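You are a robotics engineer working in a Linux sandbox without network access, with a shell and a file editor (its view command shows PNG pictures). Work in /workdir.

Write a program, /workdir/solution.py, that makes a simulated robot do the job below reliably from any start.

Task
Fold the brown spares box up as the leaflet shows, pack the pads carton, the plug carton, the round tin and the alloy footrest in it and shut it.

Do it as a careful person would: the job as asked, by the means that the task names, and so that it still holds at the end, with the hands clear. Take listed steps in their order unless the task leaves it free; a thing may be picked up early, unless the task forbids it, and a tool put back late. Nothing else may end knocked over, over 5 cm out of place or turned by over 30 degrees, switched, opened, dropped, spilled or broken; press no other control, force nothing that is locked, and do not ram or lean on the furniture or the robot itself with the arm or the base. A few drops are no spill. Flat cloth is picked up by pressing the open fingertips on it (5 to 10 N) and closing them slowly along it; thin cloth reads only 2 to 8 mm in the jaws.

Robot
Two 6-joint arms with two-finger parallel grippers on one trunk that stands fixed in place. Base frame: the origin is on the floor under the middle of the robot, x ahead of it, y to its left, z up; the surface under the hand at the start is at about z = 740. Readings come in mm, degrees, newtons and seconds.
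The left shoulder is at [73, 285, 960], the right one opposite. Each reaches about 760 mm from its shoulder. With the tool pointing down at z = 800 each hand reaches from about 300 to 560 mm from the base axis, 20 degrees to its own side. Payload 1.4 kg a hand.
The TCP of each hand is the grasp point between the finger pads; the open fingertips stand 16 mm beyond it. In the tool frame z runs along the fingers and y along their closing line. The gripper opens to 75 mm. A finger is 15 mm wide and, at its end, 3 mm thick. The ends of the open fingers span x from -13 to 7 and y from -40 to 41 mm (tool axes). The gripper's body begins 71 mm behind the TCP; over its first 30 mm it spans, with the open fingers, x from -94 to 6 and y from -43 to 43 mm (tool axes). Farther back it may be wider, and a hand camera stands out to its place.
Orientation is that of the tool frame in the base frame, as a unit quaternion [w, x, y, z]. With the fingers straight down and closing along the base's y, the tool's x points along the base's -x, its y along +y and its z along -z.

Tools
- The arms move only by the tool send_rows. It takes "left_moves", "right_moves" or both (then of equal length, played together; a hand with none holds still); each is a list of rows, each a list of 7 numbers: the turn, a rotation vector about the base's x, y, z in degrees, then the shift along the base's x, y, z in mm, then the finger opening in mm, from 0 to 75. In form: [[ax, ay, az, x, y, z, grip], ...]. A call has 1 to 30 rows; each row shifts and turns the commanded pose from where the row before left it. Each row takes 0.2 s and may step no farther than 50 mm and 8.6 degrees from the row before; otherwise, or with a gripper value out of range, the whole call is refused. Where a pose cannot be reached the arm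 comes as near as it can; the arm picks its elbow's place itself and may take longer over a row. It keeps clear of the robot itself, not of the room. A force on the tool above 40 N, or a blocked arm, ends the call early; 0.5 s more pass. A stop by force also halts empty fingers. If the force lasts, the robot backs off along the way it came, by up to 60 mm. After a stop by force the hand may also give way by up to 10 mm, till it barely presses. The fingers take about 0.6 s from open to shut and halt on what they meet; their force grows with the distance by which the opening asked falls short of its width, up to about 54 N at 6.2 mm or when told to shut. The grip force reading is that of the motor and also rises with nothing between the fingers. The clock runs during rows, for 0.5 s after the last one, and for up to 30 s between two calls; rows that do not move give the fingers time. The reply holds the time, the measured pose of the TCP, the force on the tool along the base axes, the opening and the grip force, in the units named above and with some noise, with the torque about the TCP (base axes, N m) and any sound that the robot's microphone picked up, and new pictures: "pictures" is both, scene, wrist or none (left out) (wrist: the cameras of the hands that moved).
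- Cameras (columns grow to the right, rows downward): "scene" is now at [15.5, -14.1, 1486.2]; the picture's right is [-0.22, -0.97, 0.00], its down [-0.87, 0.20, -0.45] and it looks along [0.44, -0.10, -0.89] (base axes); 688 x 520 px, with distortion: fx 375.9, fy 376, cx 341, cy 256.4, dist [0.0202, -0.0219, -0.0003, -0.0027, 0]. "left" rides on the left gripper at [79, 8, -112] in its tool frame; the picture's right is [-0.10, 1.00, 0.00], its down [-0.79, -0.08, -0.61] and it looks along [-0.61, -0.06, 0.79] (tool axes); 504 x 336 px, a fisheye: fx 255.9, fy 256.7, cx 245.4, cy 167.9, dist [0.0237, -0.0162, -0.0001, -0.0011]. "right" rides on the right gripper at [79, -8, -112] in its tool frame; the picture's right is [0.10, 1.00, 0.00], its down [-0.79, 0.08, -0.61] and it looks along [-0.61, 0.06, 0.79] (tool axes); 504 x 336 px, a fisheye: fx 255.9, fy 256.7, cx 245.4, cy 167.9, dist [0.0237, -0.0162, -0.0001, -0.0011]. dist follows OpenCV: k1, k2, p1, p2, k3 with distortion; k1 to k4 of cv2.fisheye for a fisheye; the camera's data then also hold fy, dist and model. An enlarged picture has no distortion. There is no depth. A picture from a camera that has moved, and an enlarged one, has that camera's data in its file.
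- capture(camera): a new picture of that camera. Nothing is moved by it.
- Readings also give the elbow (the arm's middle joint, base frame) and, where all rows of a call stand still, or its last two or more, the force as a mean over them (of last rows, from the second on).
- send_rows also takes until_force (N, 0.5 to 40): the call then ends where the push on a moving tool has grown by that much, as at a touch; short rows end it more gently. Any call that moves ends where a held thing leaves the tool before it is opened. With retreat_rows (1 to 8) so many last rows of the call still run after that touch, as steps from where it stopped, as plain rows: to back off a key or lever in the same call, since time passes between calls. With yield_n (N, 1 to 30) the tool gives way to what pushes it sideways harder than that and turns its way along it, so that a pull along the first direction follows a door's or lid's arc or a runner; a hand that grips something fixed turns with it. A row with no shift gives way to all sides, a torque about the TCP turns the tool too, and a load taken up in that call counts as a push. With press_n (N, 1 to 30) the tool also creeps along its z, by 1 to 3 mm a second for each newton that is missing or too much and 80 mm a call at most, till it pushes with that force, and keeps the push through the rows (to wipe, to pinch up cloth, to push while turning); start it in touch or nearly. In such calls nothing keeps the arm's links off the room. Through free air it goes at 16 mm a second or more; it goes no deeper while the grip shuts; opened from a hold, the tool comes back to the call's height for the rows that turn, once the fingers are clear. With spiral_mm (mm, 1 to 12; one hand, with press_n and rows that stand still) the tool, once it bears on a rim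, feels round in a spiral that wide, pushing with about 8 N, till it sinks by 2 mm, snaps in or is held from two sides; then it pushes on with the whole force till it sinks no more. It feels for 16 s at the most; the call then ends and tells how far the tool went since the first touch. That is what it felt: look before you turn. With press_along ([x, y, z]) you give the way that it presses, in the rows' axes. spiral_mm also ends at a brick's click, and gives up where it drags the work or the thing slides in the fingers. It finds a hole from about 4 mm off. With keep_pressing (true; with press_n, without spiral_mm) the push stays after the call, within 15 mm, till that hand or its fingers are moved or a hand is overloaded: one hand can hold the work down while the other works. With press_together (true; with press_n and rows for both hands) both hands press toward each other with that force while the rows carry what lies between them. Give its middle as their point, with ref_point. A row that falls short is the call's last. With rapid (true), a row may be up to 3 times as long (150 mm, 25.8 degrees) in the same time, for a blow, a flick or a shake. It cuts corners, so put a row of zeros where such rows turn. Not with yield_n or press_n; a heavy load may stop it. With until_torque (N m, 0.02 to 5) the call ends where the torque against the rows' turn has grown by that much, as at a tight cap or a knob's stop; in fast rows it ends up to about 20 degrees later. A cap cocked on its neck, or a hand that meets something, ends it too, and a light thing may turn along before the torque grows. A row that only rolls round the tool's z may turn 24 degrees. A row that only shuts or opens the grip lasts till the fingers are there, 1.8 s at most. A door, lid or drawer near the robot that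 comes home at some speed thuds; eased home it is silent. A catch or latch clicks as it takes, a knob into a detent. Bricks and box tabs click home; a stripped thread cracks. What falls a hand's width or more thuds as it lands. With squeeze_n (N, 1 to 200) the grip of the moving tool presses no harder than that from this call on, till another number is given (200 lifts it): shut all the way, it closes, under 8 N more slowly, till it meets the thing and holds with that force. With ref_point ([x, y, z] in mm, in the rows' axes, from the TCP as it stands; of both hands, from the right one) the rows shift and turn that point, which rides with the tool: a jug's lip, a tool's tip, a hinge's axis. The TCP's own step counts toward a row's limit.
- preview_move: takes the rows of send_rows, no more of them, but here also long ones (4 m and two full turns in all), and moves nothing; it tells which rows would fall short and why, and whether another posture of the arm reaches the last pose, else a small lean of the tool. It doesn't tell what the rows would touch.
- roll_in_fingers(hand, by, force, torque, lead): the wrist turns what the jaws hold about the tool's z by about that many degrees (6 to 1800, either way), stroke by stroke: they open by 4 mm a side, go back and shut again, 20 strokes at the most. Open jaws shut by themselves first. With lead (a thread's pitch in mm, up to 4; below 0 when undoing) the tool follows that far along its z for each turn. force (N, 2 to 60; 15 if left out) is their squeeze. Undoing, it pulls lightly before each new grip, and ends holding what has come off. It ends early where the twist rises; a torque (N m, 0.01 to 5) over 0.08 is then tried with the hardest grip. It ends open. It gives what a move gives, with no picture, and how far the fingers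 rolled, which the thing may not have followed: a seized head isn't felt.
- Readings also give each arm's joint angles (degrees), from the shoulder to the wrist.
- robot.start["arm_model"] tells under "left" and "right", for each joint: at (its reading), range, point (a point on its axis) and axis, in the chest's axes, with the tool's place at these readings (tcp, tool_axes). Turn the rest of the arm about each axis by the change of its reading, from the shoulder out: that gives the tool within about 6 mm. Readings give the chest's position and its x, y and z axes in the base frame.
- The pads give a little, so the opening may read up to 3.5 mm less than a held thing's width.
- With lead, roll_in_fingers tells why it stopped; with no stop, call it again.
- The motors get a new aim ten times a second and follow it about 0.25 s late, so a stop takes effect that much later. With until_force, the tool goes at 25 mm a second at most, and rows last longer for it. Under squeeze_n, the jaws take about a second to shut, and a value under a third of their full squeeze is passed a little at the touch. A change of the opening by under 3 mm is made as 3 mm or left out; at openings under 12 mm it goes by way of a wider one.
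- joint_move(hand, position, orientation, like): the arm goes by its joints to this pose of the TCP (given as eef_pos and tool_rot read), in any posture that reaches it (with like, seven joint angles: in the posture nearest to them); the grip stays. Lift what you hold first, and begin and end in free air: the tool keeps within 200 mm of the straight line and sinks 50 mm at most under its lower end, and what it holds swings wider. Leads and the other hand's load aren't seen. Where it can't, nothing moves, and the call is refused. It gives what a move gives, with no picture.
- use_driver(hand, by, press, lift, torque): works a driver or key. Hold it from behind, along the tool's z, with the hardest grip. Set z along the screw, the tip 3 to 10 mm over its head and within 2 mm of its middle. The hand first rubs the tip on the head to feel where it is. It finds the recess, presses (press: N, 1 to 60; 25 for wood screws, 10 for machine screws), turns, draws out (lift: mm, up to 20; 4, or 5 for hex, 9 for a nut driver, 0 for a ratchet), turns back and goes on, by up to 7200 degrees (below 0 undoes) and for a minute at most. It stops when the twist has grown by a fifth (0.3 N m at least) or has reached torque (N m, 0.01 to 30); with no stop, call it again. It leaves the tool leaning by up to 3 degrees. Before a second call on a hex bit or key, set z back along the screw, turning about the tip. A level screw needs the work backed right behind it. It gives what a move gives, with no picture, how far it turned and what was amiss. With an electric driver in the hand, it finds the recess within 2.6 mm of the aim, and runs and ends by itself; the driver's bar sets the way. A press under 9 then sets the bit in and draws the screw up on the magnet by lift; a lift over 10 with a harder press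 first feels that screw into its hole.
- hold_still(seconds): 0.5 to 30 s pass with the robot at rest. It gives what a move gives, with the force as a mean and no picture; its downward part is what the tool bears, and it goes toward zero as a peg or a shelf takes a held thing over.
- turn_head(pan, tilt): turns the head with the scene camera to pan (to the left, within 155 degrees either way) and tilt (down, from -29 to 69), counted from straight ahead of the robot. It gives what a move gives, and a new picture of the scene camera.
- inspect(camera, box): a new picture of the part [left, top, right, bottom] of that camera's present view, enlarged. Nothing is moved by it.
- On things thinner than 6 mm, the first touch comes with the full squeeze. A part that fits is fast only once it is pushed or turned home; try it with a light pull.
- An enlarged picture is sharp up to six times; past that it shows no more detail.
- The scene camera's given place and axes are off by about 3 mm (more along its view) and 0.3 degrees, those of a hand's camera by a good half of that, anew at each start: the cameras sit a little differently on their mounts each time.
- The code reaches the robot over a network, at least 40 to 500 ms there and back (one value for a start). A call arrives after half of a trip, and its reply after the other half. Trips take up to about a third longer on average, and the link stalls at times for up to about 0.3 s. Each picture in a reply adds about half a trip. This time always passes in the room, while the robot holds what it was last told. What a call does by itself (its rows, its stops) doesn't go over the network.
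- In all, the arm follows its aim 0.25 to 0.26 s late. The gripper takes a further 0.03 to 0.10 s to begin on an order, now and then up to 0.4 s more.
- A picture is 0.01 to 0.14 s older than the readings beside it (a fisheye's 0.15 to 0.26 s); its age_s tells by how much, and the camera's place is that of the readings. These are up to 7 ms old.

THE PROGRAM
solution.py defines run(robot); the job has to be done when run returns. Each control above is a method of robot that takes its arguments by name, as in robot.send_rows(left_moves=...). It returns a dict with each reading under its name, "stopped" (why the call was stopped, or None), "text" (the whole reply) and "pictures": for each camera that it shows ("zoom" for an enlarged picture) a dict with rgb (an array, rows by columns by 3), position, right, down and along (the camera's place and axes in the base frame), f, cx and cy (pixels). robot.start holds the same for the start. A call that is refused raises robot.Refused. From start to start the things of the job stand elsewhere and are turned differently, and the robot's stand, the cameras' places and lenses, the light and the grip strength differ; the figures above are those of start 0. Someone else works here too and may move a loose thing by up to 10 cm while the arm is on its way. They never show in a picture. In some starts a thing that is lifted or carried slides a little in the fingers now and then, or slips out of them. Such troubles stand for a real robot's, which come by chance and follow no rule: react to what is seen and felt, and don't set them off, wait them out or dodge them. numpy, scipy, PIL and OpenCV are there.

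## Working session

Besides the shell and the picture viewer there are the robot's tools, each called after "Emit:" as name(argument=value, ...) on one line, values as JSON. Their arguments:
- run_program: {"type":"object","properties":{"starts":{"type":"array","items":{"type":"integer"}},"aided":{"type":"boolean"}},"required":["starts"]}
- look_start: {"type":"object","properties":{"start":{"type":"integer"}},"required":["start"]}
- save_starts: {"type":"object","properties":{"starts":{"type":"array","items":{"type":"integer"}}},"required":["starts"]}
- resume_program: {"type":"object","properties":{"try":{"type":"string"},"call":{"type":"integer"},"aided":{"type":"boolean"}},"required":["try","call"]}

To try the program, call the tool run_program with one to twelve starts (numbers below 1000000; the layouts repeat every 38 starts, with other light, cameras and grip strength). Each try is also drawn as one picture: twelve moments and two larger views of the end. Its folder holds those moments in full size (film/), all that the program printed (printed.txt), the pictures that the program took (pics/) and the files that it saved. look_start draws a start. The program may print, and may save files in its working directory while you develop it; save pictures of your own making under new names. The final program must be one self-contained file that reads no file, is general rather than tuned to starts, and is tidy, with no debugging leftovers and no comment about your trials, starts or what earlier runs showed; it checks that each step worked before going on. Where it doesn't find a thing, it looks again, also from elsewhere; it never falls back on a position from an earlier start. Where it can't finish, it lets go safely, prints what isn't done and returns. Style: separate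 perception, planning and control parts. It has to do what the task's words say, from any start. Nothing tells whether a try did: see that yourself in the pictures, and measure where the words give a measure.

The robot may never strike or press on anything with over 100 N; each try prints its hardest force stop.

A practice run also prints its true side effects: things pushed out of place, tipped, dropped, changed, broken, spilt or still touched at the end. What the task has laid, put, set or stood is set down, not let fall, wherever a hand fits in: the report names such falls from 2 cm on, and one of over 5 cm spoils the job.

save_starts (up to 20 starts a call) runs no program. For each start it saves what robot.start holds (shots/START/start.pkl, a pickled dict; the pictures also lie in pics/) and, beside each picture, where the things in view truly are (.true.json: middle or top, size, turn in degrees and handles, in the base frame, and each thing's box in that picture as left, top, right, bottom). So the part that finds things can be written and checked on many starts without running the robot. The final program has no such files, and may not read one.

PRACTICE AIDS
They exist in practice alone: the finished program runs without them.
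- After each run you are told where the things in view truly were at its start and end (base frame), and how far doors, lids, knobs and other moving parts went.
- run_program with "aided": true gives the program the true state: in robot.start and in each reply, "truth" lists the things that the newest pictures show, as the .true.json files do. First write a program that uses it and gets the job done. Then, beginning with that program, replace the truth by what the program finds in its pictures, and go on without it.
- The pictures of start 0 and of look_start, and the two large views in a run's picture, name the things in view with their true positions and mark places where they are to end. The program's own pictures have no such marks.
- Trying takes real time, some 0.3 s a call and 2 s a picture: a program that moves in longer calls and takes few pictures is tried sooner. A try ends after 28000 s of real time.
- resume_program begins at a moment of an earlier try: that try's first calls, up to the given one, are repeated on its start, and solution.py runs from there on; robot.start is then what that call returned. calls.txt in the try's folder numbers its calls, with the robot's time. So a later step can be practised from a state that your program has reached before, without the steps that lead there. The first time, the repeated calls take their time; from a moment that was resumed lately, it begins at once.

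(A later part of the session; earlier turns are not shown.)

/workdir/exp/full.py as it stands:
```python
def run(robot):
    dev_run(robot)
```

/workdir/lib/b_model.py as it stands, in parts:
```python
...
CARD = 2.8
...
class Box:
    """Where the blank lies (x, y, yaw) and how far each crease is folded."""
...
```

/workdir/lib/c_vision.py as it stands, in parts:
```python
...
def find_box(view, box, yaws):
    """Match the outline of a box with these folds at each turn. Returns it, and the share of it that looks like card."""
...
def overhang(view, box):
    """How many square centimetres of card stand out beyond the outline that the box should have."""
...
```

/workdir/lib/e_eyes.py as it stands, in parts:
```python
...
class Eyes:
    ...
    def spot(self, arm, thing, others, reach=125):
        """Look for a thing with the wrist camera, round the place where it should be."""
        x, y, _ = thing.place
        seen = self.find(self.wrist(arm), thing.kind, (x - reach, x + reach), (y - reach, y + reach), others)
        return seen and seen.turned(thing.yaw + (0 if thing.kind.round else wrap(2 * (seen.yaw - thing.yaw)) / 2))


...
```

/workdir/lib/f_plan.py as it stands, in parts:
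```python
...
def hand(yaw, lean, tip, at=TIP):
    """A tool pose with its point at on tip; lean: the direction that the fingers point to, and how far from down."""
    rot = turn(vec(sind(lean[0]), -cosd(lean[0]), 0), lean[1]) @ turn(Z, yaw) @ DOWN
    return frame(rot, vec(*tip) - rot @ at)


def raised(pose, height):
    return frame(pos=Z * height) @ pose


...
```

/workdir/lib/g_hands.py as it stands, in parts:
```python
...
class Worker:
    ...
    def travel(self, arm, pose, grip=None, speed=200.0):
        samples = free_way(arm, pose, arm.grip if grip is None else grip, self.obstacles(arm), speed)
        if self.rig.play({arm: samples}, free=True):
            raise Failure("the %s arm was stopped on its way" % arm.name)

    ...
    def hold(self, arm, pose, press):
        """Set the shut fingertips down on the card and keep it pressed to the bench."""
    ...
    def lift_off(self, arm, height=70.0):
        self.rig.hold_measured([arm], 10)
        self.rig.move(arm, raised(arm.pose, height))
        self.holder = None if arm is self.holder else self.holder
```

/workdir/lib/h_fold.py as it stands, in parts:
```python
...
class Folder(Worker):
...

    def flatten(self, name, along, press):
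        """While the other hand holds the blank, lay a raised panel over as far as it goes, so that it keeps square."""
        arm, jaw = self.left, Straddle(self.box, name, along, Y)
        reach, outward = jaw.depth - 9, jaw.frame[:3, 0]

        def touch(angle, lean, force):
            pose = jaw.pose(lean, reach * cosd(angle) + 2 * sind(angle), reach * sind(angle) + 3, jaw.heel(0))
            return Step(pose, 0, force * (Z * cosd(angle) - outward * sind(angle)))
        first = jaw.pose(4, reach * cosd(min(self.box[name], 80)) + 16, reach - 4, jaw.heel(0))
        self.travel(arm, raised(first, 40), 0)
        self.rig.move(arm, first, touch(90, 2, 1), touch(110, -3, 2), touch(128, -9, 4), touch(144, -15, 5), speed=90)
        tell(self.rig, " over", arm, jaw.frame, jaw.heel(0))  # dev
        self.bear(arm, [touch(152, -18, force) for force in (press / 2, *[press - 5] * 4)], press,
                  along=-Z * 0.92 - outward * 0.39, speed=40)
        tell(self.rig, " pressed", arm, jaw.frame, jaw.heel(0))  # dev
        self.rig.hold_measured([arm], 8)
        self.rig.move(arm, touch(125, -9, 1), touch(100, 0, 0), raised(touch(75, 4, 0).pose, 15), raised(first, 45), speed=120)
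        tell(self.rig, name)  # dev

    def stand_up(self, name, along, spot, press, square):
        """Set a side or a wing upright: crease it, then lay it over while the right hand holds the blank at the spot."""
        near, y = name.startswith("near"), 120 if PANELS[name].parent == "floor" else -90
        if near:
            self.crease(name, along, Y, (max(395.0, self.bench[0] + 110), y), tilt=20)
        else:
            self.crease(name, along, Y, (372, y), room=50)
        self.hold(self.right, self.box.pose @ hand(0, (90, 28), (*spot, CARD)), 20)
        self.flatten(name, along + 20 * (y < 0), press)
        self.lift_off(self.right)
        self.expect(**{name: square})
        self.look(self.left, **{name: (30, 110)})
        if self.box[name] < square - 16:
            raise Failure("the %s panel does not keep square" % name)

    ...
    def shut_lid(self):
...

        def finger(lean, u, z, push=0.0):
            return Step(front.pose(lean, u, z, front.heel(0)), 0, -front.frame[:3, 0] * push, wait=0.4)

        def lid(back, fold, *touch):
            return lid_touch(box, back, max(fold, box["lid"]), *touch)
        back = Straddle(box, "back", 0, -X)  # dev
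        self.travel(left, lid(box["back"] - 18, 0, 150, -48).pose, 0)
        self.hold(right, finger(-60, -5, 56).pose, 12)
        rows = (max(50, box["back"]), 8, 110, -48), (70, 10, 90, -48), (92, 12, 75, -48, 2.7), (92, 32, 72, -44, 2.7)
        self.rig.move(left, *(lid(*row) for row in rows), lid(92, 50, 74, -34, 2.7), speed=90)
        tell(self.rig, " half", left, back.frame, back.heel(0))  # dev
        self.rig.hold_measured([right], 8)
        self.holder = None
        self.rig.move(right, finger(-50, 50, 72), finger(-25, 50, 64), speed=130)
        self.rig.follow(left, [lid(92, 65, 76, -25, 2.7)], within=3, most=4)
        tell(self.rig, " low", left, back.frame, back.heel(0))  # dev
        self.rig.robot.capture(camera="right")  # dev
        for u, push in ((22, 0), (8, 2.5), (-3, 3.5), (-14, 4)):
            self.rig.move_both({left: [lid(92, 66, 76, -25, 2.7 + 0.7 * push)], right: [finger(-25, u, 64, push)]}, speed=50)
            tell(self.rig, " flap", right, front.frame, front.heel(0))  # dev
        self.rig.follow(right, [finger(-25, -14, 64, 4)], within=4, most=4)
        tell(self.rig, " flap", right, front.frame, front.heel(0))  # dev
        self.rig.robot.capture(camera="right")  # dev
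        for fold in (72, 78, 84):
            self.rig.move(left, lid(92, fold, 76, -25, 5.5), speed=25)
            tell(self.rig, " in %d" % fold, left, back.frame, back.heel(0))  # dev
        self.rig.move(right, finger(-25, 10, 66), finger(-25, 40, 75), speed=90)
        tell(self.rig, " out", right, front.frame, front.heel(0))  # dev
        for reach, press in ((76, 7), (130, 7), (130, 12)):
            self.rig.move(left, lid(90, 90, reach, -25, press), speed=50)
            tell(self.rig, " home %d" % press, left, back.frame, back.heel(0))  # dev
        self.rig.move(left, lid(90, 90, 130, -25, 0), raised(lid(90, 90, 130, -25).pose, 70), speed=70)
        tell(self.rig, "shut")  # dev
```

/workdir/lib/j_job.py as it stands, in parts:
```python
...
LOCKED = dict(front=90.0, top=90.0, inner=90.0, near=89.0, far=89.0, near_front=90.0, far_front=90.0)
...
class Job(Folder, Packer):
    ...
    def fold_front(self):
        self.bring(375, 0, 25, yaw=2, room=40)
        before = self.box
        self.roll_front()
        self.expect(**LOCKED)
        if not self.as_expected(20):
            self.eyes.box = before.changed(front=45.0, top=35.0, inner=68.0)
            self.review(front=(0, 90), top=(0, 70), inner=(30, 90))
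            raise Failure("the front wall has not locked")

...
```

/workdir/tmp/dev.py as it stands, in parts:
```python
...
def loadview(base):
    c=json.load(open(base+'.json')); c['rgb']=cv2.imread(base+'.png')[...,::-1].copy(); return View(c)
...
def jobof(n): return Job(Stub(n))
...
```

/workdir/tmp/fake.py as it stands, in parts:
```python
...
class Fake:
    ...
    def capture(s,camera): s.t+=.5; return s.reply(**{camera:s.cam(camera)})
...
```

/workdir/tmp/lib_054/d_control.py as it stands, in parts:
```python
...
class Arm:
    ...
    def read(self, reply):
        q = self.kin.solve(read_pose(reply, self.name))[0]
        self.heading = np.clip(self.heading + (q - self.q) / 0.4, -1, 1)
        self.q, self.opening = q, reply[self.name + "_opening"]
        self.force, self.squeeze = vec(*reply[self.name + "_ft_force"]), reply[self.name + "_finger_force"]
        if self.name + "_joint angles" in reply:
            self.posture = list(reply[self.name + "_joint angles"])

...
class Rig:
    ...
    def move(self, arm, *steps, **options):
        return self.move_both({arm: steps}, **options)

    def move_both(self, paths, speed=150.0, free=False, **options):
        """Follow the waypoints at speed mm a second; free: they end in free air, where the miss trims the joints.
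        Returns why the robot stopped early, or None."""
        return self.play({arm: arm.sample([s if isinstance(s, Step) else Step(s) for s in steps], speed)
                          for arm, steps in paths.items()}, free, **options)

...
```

```bash
cd /workdir && python3 - <<'E'
s=open('lib/h_fold.py').read()
s=s.replace('''    def flatten(self, name, along, press):
        """While the other hand holds the blank, lay a raised panel over as far as it goes, so that it keeps square."""''','''    def flatten(self, name, along, spot, press):
        """While the right hand holds the blank at the spot, lay a raised panel over as far as it goes, so that it keeps square."""''')
s=s.replace('''        self.travel(arm, raised(first, 40), 0)
        self.rig.move(arm, first, touch''','''        self.travel(arm, raised(first, 40), 0)
        self.hold(self.right, self.box.pose @ hand(0, (90, 28), (*spot, CARD)), 20)
        self.rig.move(arm, first, touch''')
s=s.replace('''raised(first, 45), speed=120)
''','''raised(first, 45), speed=120)
        self.lift_off(self.right)
''')
s=s.replace('''        self.hold(self.right, self.box.pose @ hand(0, (90, 28), (*spot, CARD)), 20)
        self.flatten(name, along + 20 * (y < 0), press)
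        self.lift_off(self.right)
''','''        self.flatten(name, along + 22 * (y < 0), spot, press)
''')
s=s.replace('"""Set a side or a wing upright: crease it, then lay it over while the right hand holds the blank at the spot."""','"""Set a side or a wing upright: crease it, then lay it over."""')
s=s.replace("self.hold(right, finger(-60, -5, 56).pose, 12)","self.rig.robot.capture(camera=\"scene\")  # dev\n        self.hold(right, finger(-60, -16, 60).pose, 12)")
s=s.replace('''        self.rig.robot.capture(camera="right")  # dev\n''','''        self.rig.robot.capture(camera="right"); self.rig.robot.capture(camera="scene")  # dev\n''')
s=s.replace('''        for fold in (72, 78, 84):
            self.rig.move(left, lid(92, fold, 76, -25, 5.5), speed=25)
''','''        for fold, u, push in ((71, -14, 4), (76, -13, 4), (81, -11, 3)):
            self.rig.move_both({left: [lid(92, fold, 76, -25, 5.5)], right: [finger(-25, u, 64, push)]}, speed=25)
''')
s=s.replace("finger(-50, 50, 72), finger(-25, 50, 64)","finger(-55, 15, 76), finger(-45, 50, 72), finger(-25, 50, 64)")
open('lib/h_fold.py','w').write(s)
s=open('lib/j_job.py').read()
s=s.replace("yaw=2, room=40)","yaw=2, room=55)")
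open('lib/j_job.py','w').write(s)
E
tmp/build.sh exp/full.py;  time (printf '%s\n' 28 12 | xargs -P2 -I{} sh -c 'python3 tmp/fake.py {} c 2>&1 | tail -16')
cd tmp; cat > t12.py <<'E'
from dev import *
# real pictures through review / overhang
j=jobof(23); v=loadview('/workdir/runs/053_start23/pics/312_scene')
box=Box(382,5,1,**LOCKED,near_back=79,far_back=79)
for swing,step in ((60,3.),(4,1.)):
    box,sh=find_box(v,box,box['yaw']+np.arange(-swing,swing+.1,step)); print(box['x'],box['y'],box['yaw'],sh)
print(overhang(v,box))
E
python3 t12.py
```

```text
12 dry run ended: t 902 calls 367 pics 79 cpu 22 stage 17 leaflet [[557.0, 72.0], [659.0, 480.0]]
  near ('things', 'roll_front<fold_front') 2.1
28 dry run ended: t 951 calls 391 pics 83 cpu 24 stage 17 leaflet [[521.0, -50.0], [543.0, 370.0]]
  near ('things', 'roll_front<fold_front') 3.1
  near ('arms', 'follow<roll_front<fold_front') 14.3
  near ('leaflet left part 7 boxx 395 nearup', 'bear<pinch<lever') 8.6
376.0 4.0 1.0 0.8118223
376.0 4.0 1.0 0.8115494
0.0
real	0m24.443s
user	0m46.241s
sys	0m0.171s
```

Emit:
run_program(starts=[23,35,15,1,0,11,28,9,18,34], aided=true)

```text
start 23: the program ran to its end; ended at 887 s after 349 calls; force stops 1, the hardest at 40 N; side effects: none; picture: runs/055_start23/film.png
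truly, at the start (base frame, mm): brown spares box middle [452.0, 61.0, 741.0], turned -5.0 degrees; pads carton middle [259.0, -254.0, 750.0], turned 86.0 degrees; brown spares box inside top [452.0, 62.0, 743.0], turned -5.0 degrees; plug carton middle [587.0, -304.0, 750.0], turned -89.0 degrees; round tin middle [416.0, -264.0, 750.0], turned -146.0 degrees; alloy footrest middle [343.0, -297.0, 750.0], turned -91.0 degrees; brown spares box left front ear middle [325.0, -42.0, 741.0], turned to -0.0 degrees (shut 90.0, open 0.0); brown spares box left side middle [334.0, 70.0, 741.0], turned to 0.0 degrees (shut 90.0, open 0.0); brown spares box front wall middle [443.0, -52.0, 741.0], turned to -0.0 degrees (shut 90.0, open 0.0); brown spares box wall top middle [440.0, -82.0, 741.0], turned to -0.0 degrees (shut 90.0, open 0.0); brown spares box left back ear middle [344.0, 182.0, 741.0], turned to 0.0 degrees (shut 90.0, open 0.0); brown spares box inner wall middle [438.0, -111.0, 741.0], turned to -0.0 degrees (shut 90.0, open 0.0); brown spares box back wall middle [461.0, 173.0, 741.0], turned to -0.0 degrees (shut 90.0, open 0.0); brown spares box right front ear middle [560.0, -61.0, 741.0], turned to -0.0 degrees (shut 90.0, open 0.0); brown spares box right side middle [570.0, 51.0, 741.0], turned to 0.0 degrees (shut 90.0, open 0.0); brown spares box left lid wing middle [363.0, 293.0, 741.0], turned to 0.0 degrees (shut 90.0, open 0.0)
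truly, at the end (base frame, mm): brown spares box middle [379.0, 9.0, 742.0], turned -2.0 degrees; pads carton middle [278.0, -408.0, 750.0], turned 90.0 degrees; brown spares box inside top [379.0, 11.0, 743.0], turned -2.0 degrees; plug carton middle [276.0, -304.0, 750.0], turned 89.0 degrees; round tin middle [399.0, -302.0, 750.0], turned -99.0 degrees; alloy footrest middle [343.0, -297.0, 750.0], turned -91.0 degrees; brown spares box lid flap middle [392.0, 334.0, 742.0], turned to 0.1 degrees (shut 90.0, open 0.0); brown spares box left lid wing middle [281.0, 239.0, 742.0], turned to 0.5 degrees (shut 90.0, open 0.0); brown spares box lid middle [388.0, 231.0, 741.0], turned to 0.1 degrees (shut 90.0, open 0.0); brown spares box inner wall middle [371.0, -155.0, 760.0], turned to 44.9 degrees (shut 90.0, open 0.0); brown spares box left front ear middle [269.0, -98.0, 765.0], turned to -6.8 degrees (shut 90.0, open 0.0); brown spares box wall top middle [372.0, -134.0, 742.0], turned to 0.4 degrees (shut 90.0, open 0.0)
truly, parts that move: brown spares box left front ear turns from 90 (shut) to 0 (open) degrees: -0 at the start, -19 to 0.9 on the way, -6.8 at the end; brown spares box left side turns from 90 (shut) to 0 (open) degrees: 0 at the start, 0 to 145.6 on the way, 67.4 at the end; brown spares box front wall turns from 90 (shut) to 0 (open) degrees: -0 at the start, -0.6 to 0.9 on the way, 0 at the end; brown spares box wall top turns from 90 (shut) to 0 (open) degrees: -0 at the start, -1 to 5.4 on the way, 0.4 at the end; brown spares box left back ear turns from 90 (shut) to 0 (open) degrees: 0 at the start, -19.2 to 0.3 on the way, -7.2 at the end; brown spares box inner wall turns from 90 (shut) to 0 (open) degrees: -0 at the start, -0 to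 85.5 on the way, 44.9 at the end; brown spares box back wall turns from 90 (shut) to 0 (open) degrees: -0 at the start, -0.7 to 0.5 on the way, -0.2 at the end; brown spares box right front ear turns from 90 (shut) to 0 (open) degrees: -0 at the start, -28.6 to 0.2 on the way, -10.5 at the end
Trouble: the near_back ear does not stay in
Trouble: the near_back ear does not stay in
Trouble: the near_back ear does not stay in

start 35: the program ran to its end; ended at 715 s after 340 calls; force stops 0; side effects: none; picture: runs/055_start35/film.png
truly, at the start (base frame, mm): brown spares box middle [431.0, 122.0, 741.0], turned 14.0 degrees; pads carton middle [466.0, -210.0, 750.0], turned 160.0 degrees; brown spares box inside top [431.0, 124.0, 743.0], turned 14.0 degrees; plug carton middle [563.0, -105.0, 750.0], turned 70.0 degrees; round tin middle [528.0, -387.0, 750.0], turned -56.0 degrees; alloy footrest middle [329.0, -354.0, 750.0], turned -101.0 degrees; brown spares box left side middle [316.0, 94.0, 741.0], turned to 0.0 degrees (shut 90.0, open 0.0); brown spares box left front ear middle [343.0, -15.0, 741.0], turned to -0.0 degrees (shut 90.0, open 0.0); brown spares box left back ear middle [289.0, 203.0, 741.0], turned to 0.0 degrees (shut 90.0, open 0.0); brown spares box front wall middle [458.0, 12.0, 741.0], turned to -0.0 degrees (shut 90.0, open 0.0); brown spares box wall top middle [465.0, -17.0, 741.0], turned to -0.0 degrees (shut 90.0, open 0.0); brown spares box back wall middle [404.0, 232.0, 741.0], turned to -0.0 degrees (shut 90.0, open 0.0); brown spares box inner wall middle [472.0, -45.0, 741.0], turned to -0.0 degrees (shut 90.0, open 0.0); brown spares box right side middle [546.0, 151.0, 741.0], turned to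 0.0 degrees (shut 90.0, open 0.0); brown spares box left lid wing middle [273.0, 315.0, 741.0], turned to 0.0 degrees (shut 90.0, open 0.0); brown spares box right front ear middle [573.0, 42.0, 741.0], turned to -0.0 degrees (shut 90.0, open 0.0)
truly, at the end (base frame, mm): brown spares box middle [376.0, 4.0, 742.0], turned 0.0 degrees; pads carton middle [400.0, -302.0, 750.0], turned -89.0 degrees; brown spares box inside top [376.0, 6.0, 743.0], turned 0.0 degrees; plug carton middle [474.0, -303.0, 750.0], turned 90.0 degrees; round tin middle [528.0, -387.0, 750.0], turned -56.0 degrees; alloy footrest middle [329.0, -354.0, 750.0], turned -101.0 degrees; brown spares box lid flap middle [379.0, 329.0, 742.0], turned to 0.1 degrees (shut 90.0, open 0.0); brown spares box left lid wing middle [271.0, 229.0, 742.0], turned to 0.3 degrees (shut 90.0, open 0.0); brown spares box inner wall middle [375.0, -161.0, 760.0], turned to 37.3 degrees (shut 90.0, open 0.0); brown spares box lid middle [378.0, 225.0, 741.0], turned to 0.1 degrees (shut 90.0, open 0.0); brown spares box left front ear middle [270.0, -108.0, 764.0], turned to -2.9 degrees (shut 90.0, open 0.0); brown spares box wall top middle [375.0, -139.0, 742.0], turned to 6.6 degrees (shut 90.0, open 0.0)
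truly, parts that move: brown spares box left side turns from 90 (shut) to 0 (open) degrees: 0 at the start, 0 to 145 on the way, 60.4 at the end; brown spares box left front ear turns from 90 (shut) to 0 (open) degrees: -0 at the start, -17.3 to 0.9 on the way, -2.9 at the end; brown spares box left back ear turns from 90 (shut) to 0 (open) degrees: 0 at the start, -17.4 to 0.6 on the way, -5.7 at the end; brown spares box front wall turns from 90 (shut) to 0 (open) degrees: -0 at the start, -1.3 to 1 on the way, 0 at the end; brown spares box wall top turns from 90 (shut) to 0 (open) degrees: -0 at the start, -0 to 20.1 on the way, 6.6 at the end; brown spares box back wall turns from 90 (shut) to 0 (open) degrees: -0 at the start, -0.7 to 0.2 on the way, -0.2 at the end; brown spares box inner wall turns from 90 (shut) to 0 (open) degrees: -0 at the start, -0 to 74.2 on the way, 37.3 at the end; brown spares box right side turns from 90 (shut) to 0 (open) degrees: 0 at the start, 0 to 147.6 on the way, 81.2 at the end
Trouble: the near_back ear does not stay in
Trouble: the near_back ear does not stay in
Trouble: the near_back ear does not stay in

start 15: the program ran to its end; ended at 699 s after 307 calls; force stops 0; side effects: none; picture: runs/055_start15/film.png
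truly, at the start (base frame, mm): brown spares box middle [415.0, 91.0, 741.0], turned -2.0 degrees; pads carton middle [313.0, -242.0, 750.0], turned 144.0 degrees; brown spares box inside top [415.0, 92.0, 743.0], turned -2.0 degrees; plug carton middle [372.0, -407.0, 750.0], turned 125.0 degrees; round tin middle [613.0, -305.0, 750.0], turned -178.0 degrees; alloy footrest middle [423.0, -274.0, 750.0], turned 144.0 degrees; brown spares box left front ear middle [294.0, -19.0, 741.0], turned to -0.0 degrees (shut 90.0, open 0.0); brown spares box left side middle [297.0, 94.0, 741.0], turned to 0.0 degrees (shut 90.0, open 0.0); brown spares box front wall middle [412.0, -23.0, 741.0], turned to -0.0 degrees (shut 90.0, open 0.0); brown spares box wall top middle [411.0, -52.0, 741.0], turned to -0.0 degrees (shut 90.0, open 0.0); brown spares box inner wall middle [410.0, -82.0, 741.0], turned to -0.0 degrees (shut 90.0, open 0.0); brown spares box left back ear middle [300.0, 206.0, 741.0], turned to 0.0 degrees (shut 90.0, open 0.0); brown spares box back wall middle [418.0, 204.0, 741.0], turned to -0.0 degrees (shut 90.0, open 0.0); brown spares box right front ear middle [530.0, -25.0, 741.0], turned to -0.0 degrees (shut 90.0, open 0.0); brown spares box right side middle [533.0, 87.0, 741.0], turned to 0.0 degrees (shut 90.0, open 0.0); brown spares box left lid wing middle [313.0, 318.0, 741.0], turned to 0.0 degrees (shut 90.0, open 0.0)
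truly, at the end (base frame, mm): brown spares box middle [378.0, 1.0, 742.0], turned 3.0 degrees; pads carton middle [276.0, -303.0, 750.0], turned -90.0 degrees; brown spares box inside top [378.0, 3.0, 743.0], turned 3.0 degrees; plug carton middle [372.0, -407.0, 750.0], turned 125.0 degrees; round tin middle [277.0, -397.0, 750.0], turned 150.0 degrees; alloy footrest middle [334.0, -304.0, 750.0], turned -90.0 degrees; brown spares box lid flap middle [362.0, 325.0, 742.0], turned to 0.1 degrees (shut 90.0, open 0.0); brown spares box left lid wing middle [259.0, 220.0, 742.0], turned to 0.3 degrees (shut 90.0, open 0.0); brown spares box inner wall middle [385.0, -161.0, 763.0], turned to 52.6 degrees (shut 90.0, open 0.0); brown spares box lid middle [367.0, 222.0, 741.0], turned to 0.1 degrees (shut 90.0, open 0.0); brown spares box left front ear middle [280.0, -116.0, 765.0], turned to -3.7 degrees (shut 90.0, open 0.0); brown spares box wall top middle [385.0, -142.0, 742.0], turned to 0.7 degrees (shut 90.0, open 0.0)
truly, parts that move: brown spares box left front ear turns from 90 (shut) to 0 (open) degrees: -0 at the start, -15.2 to 0.8 on the way, -3.7 at the end; brown spares box left side turns from 90 (shut) to 0 (open) degrees: 0 at the start, 0 to 144.4 on the way, 68.2 at the end; brown spares box front wall turns from 90 (shut) to 0 (open) degrees: -0 at the start, -0.6 to 0.8 on the way, 0 at the end; brown spares box wall top turns from 90 (shut) to 0 (open) degrees: -0 at the start, -1 to 7.5 on the way, 0.7 at the end; brown spares box inner wall turns from 90 (shut) to 0 (open) degrees: -0 at the start, -0 to 110.2 on the way, 52.6 at the end; brown spares box left back ear turns from 90 (shut) to 0 (open) degrees: 0 at the start, -15.2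 to 0.4 on the way, -4.5 at the end; brown spares box back wall turns from 90 (shut) to 0 (open) degrees: -0 at the start, -0.6 to 0.5 on the way, -0.1 at the end; brown spares box right front ear turns from 90 (shut) to 0 (open) degrees: -0 at the start, -27.4 to 0.6 on the way, -9.5 at the end
Trouble: the near_back ear does not stay in
Trouble: the near_back ear does not stay in
Trouble: the near_back ear does not stay in

start 1: the program ran to its end; ended at 812 s after 392 calls; force stops 4, the hardest at 40 N; side effects: none; picture: runs/055_start1/film.png
truly, at the start (base frame, mm): brown spares box middle [373.0, 203.0, 741.0], turned -22.0 degrees; pads carton middle [283.0, -154.0, 750.0], turned -109.0 degrees; brown spares box inside top [373.0, 205.0, 743.0], turned -22.0 degrees; plug carton middle [363.0, -99.0, 750.0], turned 102.0 degrees; round tin middle [488.0, -113.0, 750.0], turned -23.0 degrees; alloy footrest middle [423.0, -63.0, 750.0], turned -99.0 degrees; brown spares box front wall middle [330.0, 98.0, 741.0], turned to -0.0 degrees (shut 90.0, open 0.0); brown spares box left front ear middle [221.0, 143.0, 741.0], turned to -0.0 degrees (shut 90.0, open 0.0); brown spares box wall top middle [319.0, 71.0, 741.0], turned to -0.0 degrees (shut 90.0, open 0.0); brown spares box left side middle [263.0, 248.0, 741.0], turned to 0.0 degrees (shut 90.0, open 0.0); brown spares box inner wall middle [308.0, 43.0, 741.0], turned to -0.0 degrees (shut 90.0, open 0.0); brown spares box right front ear middle [440.0, 55.0, 741.0], turned to -0.0 degrees (shut 90.0, open 0.0); brown spares box right side middle [482.0, 159.0, 741.0], turned to 0.0 degrees (shut 90.0, open 0.0); brown spares box back wall middle [415.0, 308.0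, 741.0], turned to -0.0 degrees (shut 90.0, open 0.0); brown spares box left back ear middle [305.0, 352.0, 741.0], turned to 0.0 degrees (shut 90.0, open 0.0); brown spares box right back ear middle [524.0, 264.0, 741.0], turned to 0.0 degrees (shut 90.0, open 0.0)
truly, at the end (base frame, mm): brown spares box middle [371.0, 7.0, 741.0], turned 1.0 degrees; pads carton middle [277.0, -305.0, 750.0], turned 90.0 degrees; brown spares box inside top [371.0, 9.0, 743.0], turned 1.0 degrees; plug carton middle [336.0, -307.0, 750.0], turned 90.0 degrees; round tin middle [275.0, -399.0, 750.0], turned 24.0 degrees; alloy footrest middle [384.0, -306.0, 750.0], turned 89.0 degrees; brown spares box lid flap middle [368.0, 332.0, 742.0], turned to 0.1 degrees (shut 90.0, open 0.0); brown spares box left lid wing middle [261.0, 231.0, 742.0], turned to 0.3 degrees (shut 90.0, open 0.0); brown spares box lid middle [369.0, 229.0, 742.0], turned to -0.1 degrees (shut 90.0, open 0.0); brown spares box wall top middle [372.0, -112.0, 787.0], turned to 37.1 degrees (shut 90.0, open 0.0)
truly, parts that move: brown spares box front wall turns from 90 (shut) to 0 (open) degrees: -0 at the start, -0.6 to 92 on the way, 51.9 at the end; brown spares box left front ear turns from 90 (shut) to 0 (open) degrees: -0 at the start, -18.1 to 150 on the way, 80.2 at the end; brown spares box wall top turns from 90 (shut) to 0 (open) degrees: -0 at the start, -0.9 to 69.4 on the way, 37.1 at the end; brown spares box left side turns from 90 (shut) to 0 (open) degrees: 0 at the start, 0 to 145.1 on the way, 80.7 at the end; brown spares box inner wall turns from 90 (shut) to 0 (open) degrees: -0 at the start, -0 to 121.2 on the way, 70.6 at the end; brown spares box right front ear turns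 from 90 (shut) to 0 (open) degrees: -0 at the start, -27 to 149.9 on the way, 82.7 at the end; brown spares box right side turns from 90 (shut) to 0 (open) degrees: 0 at the start, 0 to 148 on the way, 82.3 at the end; brown spares box back wall turns from 90 (shut) to 0 (open) degrees: -0 at the start, -0.6 to 1.4 on the way, 0.1 at the end
Trouble: the front wall has not locked
Trouble: the front wall has not locked
Trouble: the front wall has not locked

start 0: the program ran to its end; ended at 910 s after 414 calls; force stops 0; side effects: none; picture: runs/055_start0/film.png
truly, at the start (base frame, mm): brown spares box middle [319.0, 23.0, 741.0], turned 41.0 degrees; pads carton middle [398.0, -225.0, 750.0], turned 61.0 degrees; brown spares box inside top [318.0, 25.0, 743.0], turned 41.0 degrees; plug carton middle [610.0, -132.0, 750.0], turned 32.0 degrees; round tin middle [360.0, -388.0, 750.0], turned -67.0 degrees; alloy footrest middle [300.0, -242.0, 750.0], turned -61.0 degrees; brown spares box left side middle [229.0, -53.0, 741.0], turned to 0.0 degrees (shut 90.0, open 0.0); brown spares box back wall middle [245.0, 109.0, 741.0], turned to -0.0 degrees (shut 90.0, open 0.0); brown spares box left back ear middle [156.0, 32.0, 741.0], turned to 0.0 degrees (shut 90.0, open 0.0); brown spares box front wall middle [392.0, -63.0, 741.0], turned to -0.0 degrees (shut 90.0, open 0.0); brown spares box right side middle [409.0, 100.0, 741.0], turned to -0.0 degrees (shut 90.0, open 0.0); brown spares box left front ear middle [302.0, -139.0, 741.0], turned to -0.0 degrees (shut 90.0, open 0.0); brown spares box wall top middle [412.0, -86.0, 741.0], turned to -0.0 degrees (shut 90.0, open 0.0); brown spares box right back ear middle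 [335.0, 186.0, 741.0], turned to 0.0 degrees (shut 90.0, open 0.0); brown spares box lid middle [175.0, 192.0, 741.0], turned to -0.0 degrees (shut 90.0, open 0.0); brown spares box inner wall middle [431.0, -108.0, 741.0], turned to -0.0 degrees (shut 90.0, open 0.0)
truly, at the end (base frame, mm): brown spares box middle [365.0, 7.0, 742.0], turned 4.0 degrees; pads carton middle [331.0, -292.0, 750.0], turned 90.0 degrees; brown spares box inside top [365.0, 9.0, 743.0], turned 4.0 degrees; plug carton middle [272.0, -400.0, 750.0], turned -91.0 degrees; round tin middle [360.0, -388.0, 750.0], turned -67.0 degrees; alloy footrest middle [272.0, -303.0, 750.0], turned -91.0 degrees; brown spares box lid flap middle [342.0, 331.0, 742.0], turned to 0.1 degrees (shut 90.0, open 0.0); brown spares box left lid wing middle [242.0, 224.0, 742.0], turned to 0.2 degrees (shut 90.0, open 0.0); brown spares box lid middle [350.0, 228.0, 741.0], turned to 0.1 degrees (shut 90.0, open 0.0); brown spares box inner wall middle [377.0, -155.0, 762.0], turned to 50.9 degrees (shut 90.0, open 0.0); brown spares box left front ear middle [271.0, -112.0, 766.0], turned to -3.2 degrees (shut 90.0, open 0.0); brown spares box right lid wing middle [457.0, 239.0, 742.0], turned to 1.0 degrees (shut 90.0, open 0.0)
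truly, parts that move: brown spares box left side turns from 90 (shut) to 0 (open) degrees: 0 at the start, 0 to 144.2 on the way, 68.2 at the end; brown spares box back wall turns from 90 (shut) to 0 (open) degrees: -0 at the start, -0.6 to 1.1 on the way, -0.1 at the end; brown spares box left back ear turns from 90 (shut) to 0 (open) degrees: 0 at the start, -15.4 to 0.4 on the way, -3.7 at the end; brown spares box front wall turns from 90 (shut) to 0 (open) degrees: -0 at the start, -0.6 to 0.5 on the way, 0 at the end; brown spares box right side turns from 90 (shut) to 0 (open) degrees: -0 at the start, -0 to 148.1 on the way, 82.9 at the end; brown spares box left front ear turns from 90 (shut) to 0 (open) degrees: -0 at the start, -15.1 to 0.8 on the way, -3.2 at the end; brown spares box wall top turns from 90 (shut) to 0 (open) degrees: -0 at the start, -1.3 to 8.9 on the way, 0.5 at the end; brown spares box right back ear turns from 90 (shut) to 0 (open) degrees: 0 at the start, -27.4 to 0.5 on the way, -9.6 at the end
Trouble: the near_back ear does not stay in
Trouble: the near_back ear does not stay in
Trouble: the near_back ear does not stay in

start 11: the program ran to its end; ended at 867 s after 410 calls; force stops 0; side effects: none; picture: runs/055_start11/film.png
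truly, at the start (base frame, mm): brown spares box middle [463.0, 238.0, 741.0], turned 21.0 degrees; pads carton middle [438.0, -195.0, 750.0], turned 180.0 degrees; brown spares box inside top [463.0, 240.0, 743.0], turned 21.0 degrees; plug carton middle [588.0, -53.0, 750.0], turned -23.0 degrees; round tin middle [432.0, -44.0, 750.0], turned -45.0 degrees; alloy footrest middle [694.0, -62.0, 750.0], turned 122.0 degrees; brown spares box left side middle [353.0, 195.0, 741.0], turned to 0.0 degrees (shut 90.0, open 0.0); brown spares box left front ear middle [394.0, 91.0, 741.0], turned to -0.0 degrees (shut 90.0, open 0.0); brown spares box left back ear middle [312.0, 300.0, 741.0], turned to 0.0 degrees (shut 90.0, open 0.0); brown spares box front wall middle [504.0, 132.0, 741.0], turned to -0.0 degrees (shut 90.0, open 0.0); brown spares box wall top middle [515.0, 105.0, 741.0], turned to -0.0 degrees (shut 90.0, open 0.0); brown spares box back wall middle [422.0, 344.0, 741.0], turned to -0.0 degrees (shut 90.0, open 0.0); brown spares box inner wall middle [526.0, 77.0, 741.0], turned to -0.0 degrees (shut 90.0, open 0.0); brown spares box left lid wing middle [282.0, 409.0, 741.0], turned to 0.0 degrees (shut 90.0, open 0.0); brown spares box right side middle [573.0, 281.0, 741.0], turned to -0.0 degrees (shut 90.0, open 0.0); brown spares box lid middle [383.0, 444.0, 741.0], turned to -0.0 degrees (shut 90.0, open 0.0)
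truly, at the end (base frame, mm): brown spares box middle [369.0, 9.0, 741.0], turned 1.0 degrees; pads carton middle [360.0, -309.0, 750.0], turned -90.0 degrees; brown spares box inside top [369.0, 11.0, 743.0], turned 1.0 degrees; plug carton middle [501.0, -302.0, 750.0], turned -90.0 degrees; round tin middle [442.0, -307.0, 750.0], turned 0.0 degrees; alloy footrest middle [541.0, -303.0, 750.0], turned 89.0 degrees; brown spares box lid flap middle [366.0, 334.0, 742.0], turned to 0.1 degrees (shut 90.0, open 0.0); brown spares box left lid wing middle [259.0, 233.0, 742.0], turned to -0.0 degrees (shut 90.0, open 0.0); brown spares box lid middle [367.0, 230.0, 742.0], turned to -0.2 degrees (shut 90.0, open 0.0); brown spares box wall top middle [370.0, -111.0, 787.0], turned to 11.9 degrees (shut 90.0, open 0.0)
truly, parts that move: brown spares box left side turns from 90 (shut) to 0 (open) degrees: 0 at the start, 0 to 144.5 on the way, 80.6 at the end; brown spares box left front ear turns from 90 (shut) to 0 (open) degrees: -0 at the start, -16 to 149.6 on the way, 80.3 at the end; brown spares box left back ear turns from 90 (shut) to 0 (open) degrees: 0 at the start, -16.1 to 150.4 on the way, 76.2 at the end; brown spares box front wall turns from 90 (shut) to 0 (open) degrees: -0 at the start, -0.6 to 93 on the way, 52.5 at the end; brown spares box wall top turns from 90 (shut) to 0 (open) degrees: -0 at the start, -0.8 to 30.6 on the way, 11.9 at the end; brown spares box back wall turns from 90 (shut) to 0 (open) degrees: -0 at the start, -0.9 to 0.3 on the way, 0.2 at the end; brown spares box inner wall turns from 90 (shut) to 0 (open) degrees: -0 at the start, -0 to 115.1 on the way, 66.1 at the end; brown spares box left lid wing turns from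 90 (shut) to 0 (open) degrees: 0 at the start, 0 to 0 on the way, -0 at the end
Trouble: the front wall has not locked
Trouble: the front wall has not locked
Trouble: the front wall has not locked

start 28: the program ran to its end; ended at 1245 s after 617 calls; force stops 1, the hardest at 40 N; side effects: none; picture: runs/055_start28/film.png
truly, at the start (base frame, mm): brown spares box middle [264.0, 195.0, 741.0], turned -35.0 degrees; pads carton middle [368.0, -101.0, 750.0], turned -39.0 degrees; brown spares box inside top [265.0, 197.0, 743.0], turned -35.0 degrees; plug carton middle [370.0, -209.0, 750.0], turned -57.0 degrees; round tin middle [284.0, -224.0, 750.0], turned 143.0 degrees; alloy footrest middle [498.0, -225.0, 750.0], turned 60.0 degrees; brown spares box right front ear middle [297.0, 36.0, 741.0], turned to -0.0 degrees (shut 90.0, open 0.0); brown spares box front wall middle [199.0, 102.0, 741.0], turned to -0.0 degrees (shut 90.0, open 0.0); brown spares box wall top middle [182.0, 78.0, 741.0], turned to -0.0 degrees (shut 90.0, open 0.0); brown spares box inner wall middle [165.0, 53.0, 741.0], turned to -0.0 degrees (shut 90.0, open 0.0); brown spares box right side middle [361.0, 128.0, 741.0], turned to 0.0 degrees (shut 90.0, open 0.0); brown spares box left side middle [167.0, 263.0, 741.0], turned to 0.0 degrees (shut 90.0, open 0.0); brown spares box right back ear middle [425.0, 220.0, 741.0], turned to 0.0 degrees (shut 90.0, open 0.0); brown spares box back wall middle [328.0, 288.0, 741.0], turned to -0.0 degrees (shut 90.0, open 0.0); brown spares box left back ear middle [231.0, 355.0, 741.0], turned to 0.0 degrees (shut 90.0, open 0.0); leaflet middle [624.0, 150.0, 873.0], turned -93.0 degrees
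truly, at the end (base frame, mm): brown spares box middle [374.0, -79.0, 742.0], turned -7.0 degrees; pads carton middle [278.0, -403.0, 750.0], turned -59.0 degrees; brown spares box inside top [374.0, -78.0, 743.0], turned -7.0 degrees; plug carton middle [335.0, -304.0, 750.0], turned 90.0 degrees; round tin middle [277.0, -303.0, 750.0], turned -173.0 degrees; alloy footrest middle [384.0, -304.0, 750.0], turned 90.0 degrees; brown spares box wall top middle [364.0, -162.0, 795.0], turned to 81.8 degrees (shut 90.0, open 0.0); brown spares box left front ear middle [302.0, -155.0, 769.0], turned to 89.6 degrees (shut 90.0, open 0.0); brown spares box lid flap middle [411.0, 231.0, 771.0], turned to 58.5 degrees (shut 90.0, open 0.0); brown spares box front wall middle [364.0, -165.0, 768.0], turned to 89.5 degrees (shut 90.0, open 0.0); brown spares box inner wall middle [365.0, -158.0, 769.0], turned to 97.3 degrees (shut 90.0, open 0.0); brown spares box left lid wing middle [316.0, 153.0, 767.0], turned to 94.6 degrees (shut 90.0, open 0.0)
truly, parts that move: brown spares box right front ear turns from 90 (shut) to 0 (open) degrees: -0 at the start, -25.5 to 149.4 on the way, 89.6 at the end; brown spares box front wall turns from 90 (shut) to 0 (open) degrees: -0 at the start, -0.6 to 91.7 on the way, 89.5 at the end; brown spares box wall top turns from 90 (shut) to 0 (open) degrees: -0 at the start, -0.9 to 84.3 on the way, 81.8 at the end; brown spares box inner wall turns from 90 (shut) to 0 (open) degrees: -0 at the start, -0 to 123.1 on the way, 97.3 at the end; brown spares box right side turns from 90 (shut) to 0 (open) degrees: 0 at the start, 0 to 147.5 on the way, 88.8 at the end; brown spares box left side turns from 90 (shut) to 0 (open) degrees: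 0 at the start, 0 to 144.3 on the way, 88.8 at the end; brown spares box right back ear turns from 90 (shut) to 0 (open) degrees: 0 at the start, -25.7 to 149.4 on the way, 56.2 at the end; brown spares box back wall turns from 90 (shut) to 0 (open) degrees: -0 at the start, -0.7 to 0.5 on the way, -0 at the end
Trouble: the back wall does not stay up
Trouble: the back wall does not stay up
Trouble: the back wall does not stay up

start 9: the program ran to its end; ended at 804 s after 395 calls; force stops 4, the hardest at 40 N; side effects: none; picture: runs/055_start9/film.png
truly, at the start (base frame, mm): brown spares box middle [323.0, 225.0, 741.0], turned 34.0 degrees; pads carton middle [515.0, -135.0, 750.0], turned 49.0 degrees; brown spares box inside top [322.0, 226.0, 743.0], turned 34.0 degrees; plug carton middle [357.0, -74.0, 750.0], turned -63.0 degrees; round tin middle [190.0, -83.0, 750.0], turned 75.0 degrees; alloy footrest middle [267.0, -331.0, 750.0], turned 43.0 degrees; brown spares box left front ear middle [289.0, 65.0, 741.0], turned to -0.0 degrees (shut 90.0, open 0.0); brown spares box front wall middle [387.0, 131.0, 741.0], turned to -0.0 degrees (shut 90.0, open 0.0); brown spares box wall top middle [404.0, 107.0, 741.0], turned to -0.0 degrees (shut 90.0, open 0.0); brown spares box left side middle [225.0, 158.0, 741.0], turned to 0.0 degrees (shut 90.0, open 0.0); brown spares box inner wall middle [420.0, 83.0, 741.0], turned to -0.0 degrees (shut 90.0, open 0.0); brown spares box right front ear middle [484.0, 199.0, 741.0], turned to -0.0 degrees (shut 90.0, open 0.0); brown spares box left back ear middle [162.0, 251.0, 741.0], turned to 0.0 degrees (shut 90.0, open 0.0); brown spares box right side middle [420.0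, 292.0, 741.0], turned to -0.0 degrees (shut 90.0, open 0.0); brown spares box back wall middle [259.0, 318.0, 741.0], turned to -0.0 degrees (shut 90.0, open 0.0); brown spares box right back ear middle [357.0, 384.0, 741.0], turned to 0.0 degrees (shut 90.0, open 0.0)
truly, at the end (base frame, mm): brown spares box middle [363.0, 5.0, 741.0], turned 3.0 degrees; pads carton middle [407.0, -311.0, 750.0], turned 90.0 degrees; brown spares box inside top [363.0, 7.0, 743.0], turned 3.0 degrees; plug carton middle [276.0, -404.0, 750.0], turned 91.0 degrees; round tin middle [335.0, -301.0, 750.0], turned 139.0 degrees; alloy footrest middle [273.0, -301.0, 750.0], turned 90.0 degrees; brown spares box lid flap middle [347.0, 330.0, 741.0], turned to 0.0 degrees (shut 90.0, open 0.0); brown spares box left lid wing middle [244.0, 224.0, 742.0], turned to 0.4 degrees (shut 90.0, open 0.0); brown spares box lid middle [352.0, 226.0, 742.0], turned to -0.1 degrees (shut 90.0, open 0.0); brown spares box wall top middle [369.0, -115.0, 786.0], turned to 37.0 degrees (shut 90.0, open 0.0); brown spares box right lid wing middle [459.0, 235.0, 742.0], turned to 1.1 degrees (shut 90.0, open 0.0)
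truly, parts that move: brown spares box left front ear turns from 90 (shut) to 0 (open) degrees: -0 at the start, -16 to 150.3 on the way, 79.1 at the end; brown spares box front wall turns from 90 (shut) to 0 (open) degrees: -0 at the start, -0.3 to 91.4 on the way, 50.1 at the end; brown spares box wall top turns from 90 (shut) to 0 (open) degrees: -0 at the start, -0.6 to 68.8 on the way, 37 at the end; brown spares box left side turns from 90 (shut) to 0 (open) degrees: 0 at the start, 0 to 144.5 on the way, 80.1 at the end; brown spares box inner wall turns from 90 (shut) to 0 (open) degrees: -0 at the start, -0 to 123.3 on the way, 70.4 at the end; brown spares box right front ear turns from 90 (shut) to 0 (open) degrees: -0 at the start, -22.2 to 150.1 on the way, 79.2 at the end; brown spares box left back ear turns from 90 (shut) to 0 (open) degrees: 0 at the start, -16.1 to 149.9 on the way, 75.4 at the end; brown spares box right side turns from 90 (shut) to 0 (open) degrees: -0 at the start, -0 to 146.2 on the way, 80.2 at the end
Trouble: the front wall has not locked
Trouble: the front wall has not locked
Trouble: the front wall has not locked

start 18: the program ran to its end; ended at 715 s after 329 calls; force stops 0; side effects: none; picture: runs/055_start18/film.png
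truly, at the start (base frame, mm): brown spares box middle [476.0, 362.0, 741.0], turned -23.0 degrees; pads carton middle [342.0, 64.0, 750.0], turned -126.0 degrees; brown spares box inside top [476.0, 364.0, 743.0], turned -23.0 degrees; plug carton middle [466.0, 32.0, 750.0], turned 133.0 degrees; round tin middle [312.0, -128.0, 750.0], turned 110.0 degrees; alloy footrest middle [500.0, -83.0, 750.0], turned -22.0 degrees; brown spares box left front ear middle [323.0, 305.0, 741.0], turned to -0.0 degrees (shut 90.0, open 0.0); brown spares box front wall middle [431.0, 258.0, 741.0], turned to -0.0 degrees (shut 90.0, open 0.0); brown spares box left side middle [367.0, 409.0, 741.0], turned to 0.0 degrees (shut 90.0, open 0.0); brown spares box wall top middle [419.0, 231.0, 741.0], turned to -0.0 degrees (shut 90.0, open 0.0); brown spares box inner wall middle [407.0, 204.0, 741.0], turned to -0.0 degrees (shut 90.0, open 0.0); brown spares box left back ear middle [412.0, 512.0, 741.0], turned to 0.0 degrees (shut 90.0, open 0.0); brown spares box right front ear middle [540.0, 212.0, 741.0], turned to -0.0 degrees (shut 90.0, open 0.0); brown spares box back wall middle [520.0, 466.0, 741.0], turned to -0.0 degrees (shut 90.0, open 0.0); brown spares box right side middle [584.0, 315.0, 741.0], turned to 0.0 degrees (shut 90.0, open 0.0); brown spares box right back ear middle [629.0, 419.0, 741.0], turned to 0.0 degrees (shut 90.0, open 0.0)
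truly, at the end (base frame, mm): brown spares box middle [368.0, 8.0, 742.0], turned 0.0 degrees; pads carton middle [342.0, -298.0, 750.0], turned 89.0 degrees; brown spares box inside top [368.0, 10.0, 743.0], turned 0.0 degrees; plug carton middle [451.0, -297.0, 750.0], turned 90.0 degrees; round tin middle [274.0, -296.0, 750.0], turned 153.0 degrees; alloy footrest middle [402.0, -300.0, 750.0], turned -91.0 degrees; brown spares box lid flap middle [366.0, 333.0, 742.0], turned to 0.0 degrees (shut 90.0, open 0.0); brown spares box left lid wing middle [259.0, 232.0, 742.0], turned to 0.5 degrees (shut 90.0, open 0.0); brown spares box lid middle [367.0, 230.0, 741.0], turned to 0.1 degrees (shut 90.0, open 0.0); brown spares box inner wall middle [369.0, -155.0, 762.0], turned to 45.1 degrees (shut 90.0, open 0.0); brown spares box left front ear middle [264.0, -105.0, 765.0], turned to -3.0 degrees (shut 90.0, open 0.0); brown spares box wall top middle [369.0, -135.0, 742.0], turned to 4.6 degrees (shut 90.0, open 0.0)
truly, parts that move: brown spares box left front ear turns from 90 (shut) to 0 (open) degrees: -0 at the start, -16.5 to 0.5 on the way, -3 at the end; brown spares box front wall turns from 90 (shut) to 0 (open) degrees: -0 at the start, -1.2 to 0.8 on the way, 0 at the end; brown spares box left side turns from 90 (shut) to 0 (open) degrees: 0 at the start, 0 to 144.5 on the way, 63.4 at the end; brown spares box wall top turns from 90 (shut) to 0 (open) degrees: -0 at the start, -0 to 10.2 on the way, 4.6 at the end; brown spares box inner wall turns from 90 (shut) to 0 (open) degrees: -0 at the start, -0 to 90.9 on the way, 45.1 at the end; brown spares box left back ear turns from 90 (shut) to 0 (open) degrees: 0 at the start, -16.6 to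 0.4 on the way, -4.8 at the end; brown spares box right front ear turns from 90 (shut) to 0 (open) degrees: -0 at the start, -24.9 to 0.3 on the way, -8.3 at the end; brown spares box back wall turns from 90 (shut) to 0 (open) degrees: -0 at the start, -0.7 to 1 on the way, -0.1 at the end
Trouble: the near_back ear does not stay in
Trouble: the near_back ear does not stay in
Trouble: the near_back ear does not stay in

start 34: the program ran to its end; ended at 1049 s after 483 calls; force stops 0; side effects: none; picture: runs/055_start34/film.png
truly, at the start (base frame, mm): brown spares box middle [379.0, 114.0, 741.0], turned -33.0 degrees; pads carton middle [371.0, -254.0, 750.0], turned 156.0 degrees; brown spares box inside top [380.0, 115.0, 743.0], turned -33.0 degrees; plug carton middle [495.0, -155.0, 750.0], turned -21.0 degrees; round tin middle [498.0, -344.0, 750.0], turned -47.0 degrees; alloy footrest middle [317.0, -137.0, 750.0], turned -165.0 degrees; brown spares box front wall middle [317.0, 20.0, 741.0], turned to -0.0 degrees (shut 90.0, open 0.0); brown spares box wall top middle [300.0, -5.0, 741.0], turned to -0.0 degrees (shut 90.0, open 0.0); brown spares box left front ear middle [219.0, 85.0, 741.0], turned to -0.0 degrees (shut 90.0, open 0.0); brown spares box left side middle [281.0, 179.0, 741.0], turned to 0.0 degrees (shut 90.0, open 0.0); brown spares box inner wall middle [284.0, -30.0, 741.0], turned to -0.0 degrees (shut 90.0, open 0.0); brown spares box right front ear middle [415.0, -45.0, 741.0], turned to -0.0 degrees (shut 90.0, open 0.0); brown spares box right side middle [478.0, 49.0, 741.0], turned to 0.0 degrees (shut 90.0, open 0.0); brown spares box back wall middle [442.0, 209.0, 741.0], turned to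 -0.0 degrees (shut 90.0, open 0.0); brown spares box left back ear middle [343.0, 273.0, 741.0], turned to 0.0 degrees (shut 90.0, open 0.0); brown spares box right back ear middle [540.0, 143.0, 741.0], turned to 0.0 degrees (shut 90.0, open 0.0)
truly, at the end (base frame, mm): brown spares box middle [377.0, -79.0, 742.0], turned -3.0 degrees; pads carton middle [336.0, -296.0, 750.0], turned -90.0 degrees; brown spares box inside top [377.0, -77.0, 743.0], turned -3.0 degrees; plug carton middle [280.0, -409.0, 750.0], turned -89.0 degrees; round tin middle [498.0, -344.0, 750.0], turned -47.0 degrees; alloy footrest middle [277.0, -300.0, 750.0], turned 89.0 degrees; brown spares box lid flap middle [390.0, 212.0, 832.0], turned to 53.8 degrees (shut 90.0, open 0.0); brown spares box wall top middle [373.0, -163.0, 795.0], turned to 81.0 degrees (shut 90.0, open 0.0); brown spares box left front ear middle [310.0, -160.0, 769.0], turned to 89.6 degrees (shut 90.0, open 0.0); brown spares box front wall middle [373.0, -166.0, 768.0], turned to 89.5 degrees (shut 90.0, open 0.0); brown spares box inner wall middle [373.0, -159.0, 769.0], turned to 98.2 degrees (shut 90.0, open 0.0); brown spares box left lid wing middle [301.0, 133.0, 796.0], turned to 94.8 degrees (shut 90.0, open 0.0)
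truly, parts that move: brown spares box front wall turns from 90 (shut) to 0 (open) degrees: -0 at the start, -1.4 to 91.3 on the way, 89.5 at the end; brown spares box wall top turns from 90 (shut) to 0 (open) degrees: -0 at the start, -0 to 83.5 on the way, 81 at the end; brown spares box left front ear turns from 90 (shut) to 0 (open) degrees: -0 at the start, -17.3 to 150.1 on the way, 89.6 at the end; brown spares box left side turns from 90 (shut) to 0 (open) degrees: 0 at the start, 0 to 144.9 on the way, 88.8 at the end; brown spares box inner wall turns from 90 (shut) to 0 (open) degrees: -0 at the start, -0 to 122.8 on the way, 98.2 at the end; brown spares box right front ear turns from 90 (shut) to 0 (open) degrees: -0 at the start, -25.8 to 150.4 on the way, 89.6 at the end; brown spares box right side turns from 90 (shut) to 0 (open) degrees: 0 at the start, 0 to 147.5 on the way, 88.8 at the end; brown spares box back wall turns from 90 (shut) to 0 (open) degrees: -0 at the start, -1.2 to 11 on the way, -0 at the end
Trouble: the back wall does not stay up
Trouble: the back wall does not stay up
Trouble: the back wall does not stay up
```

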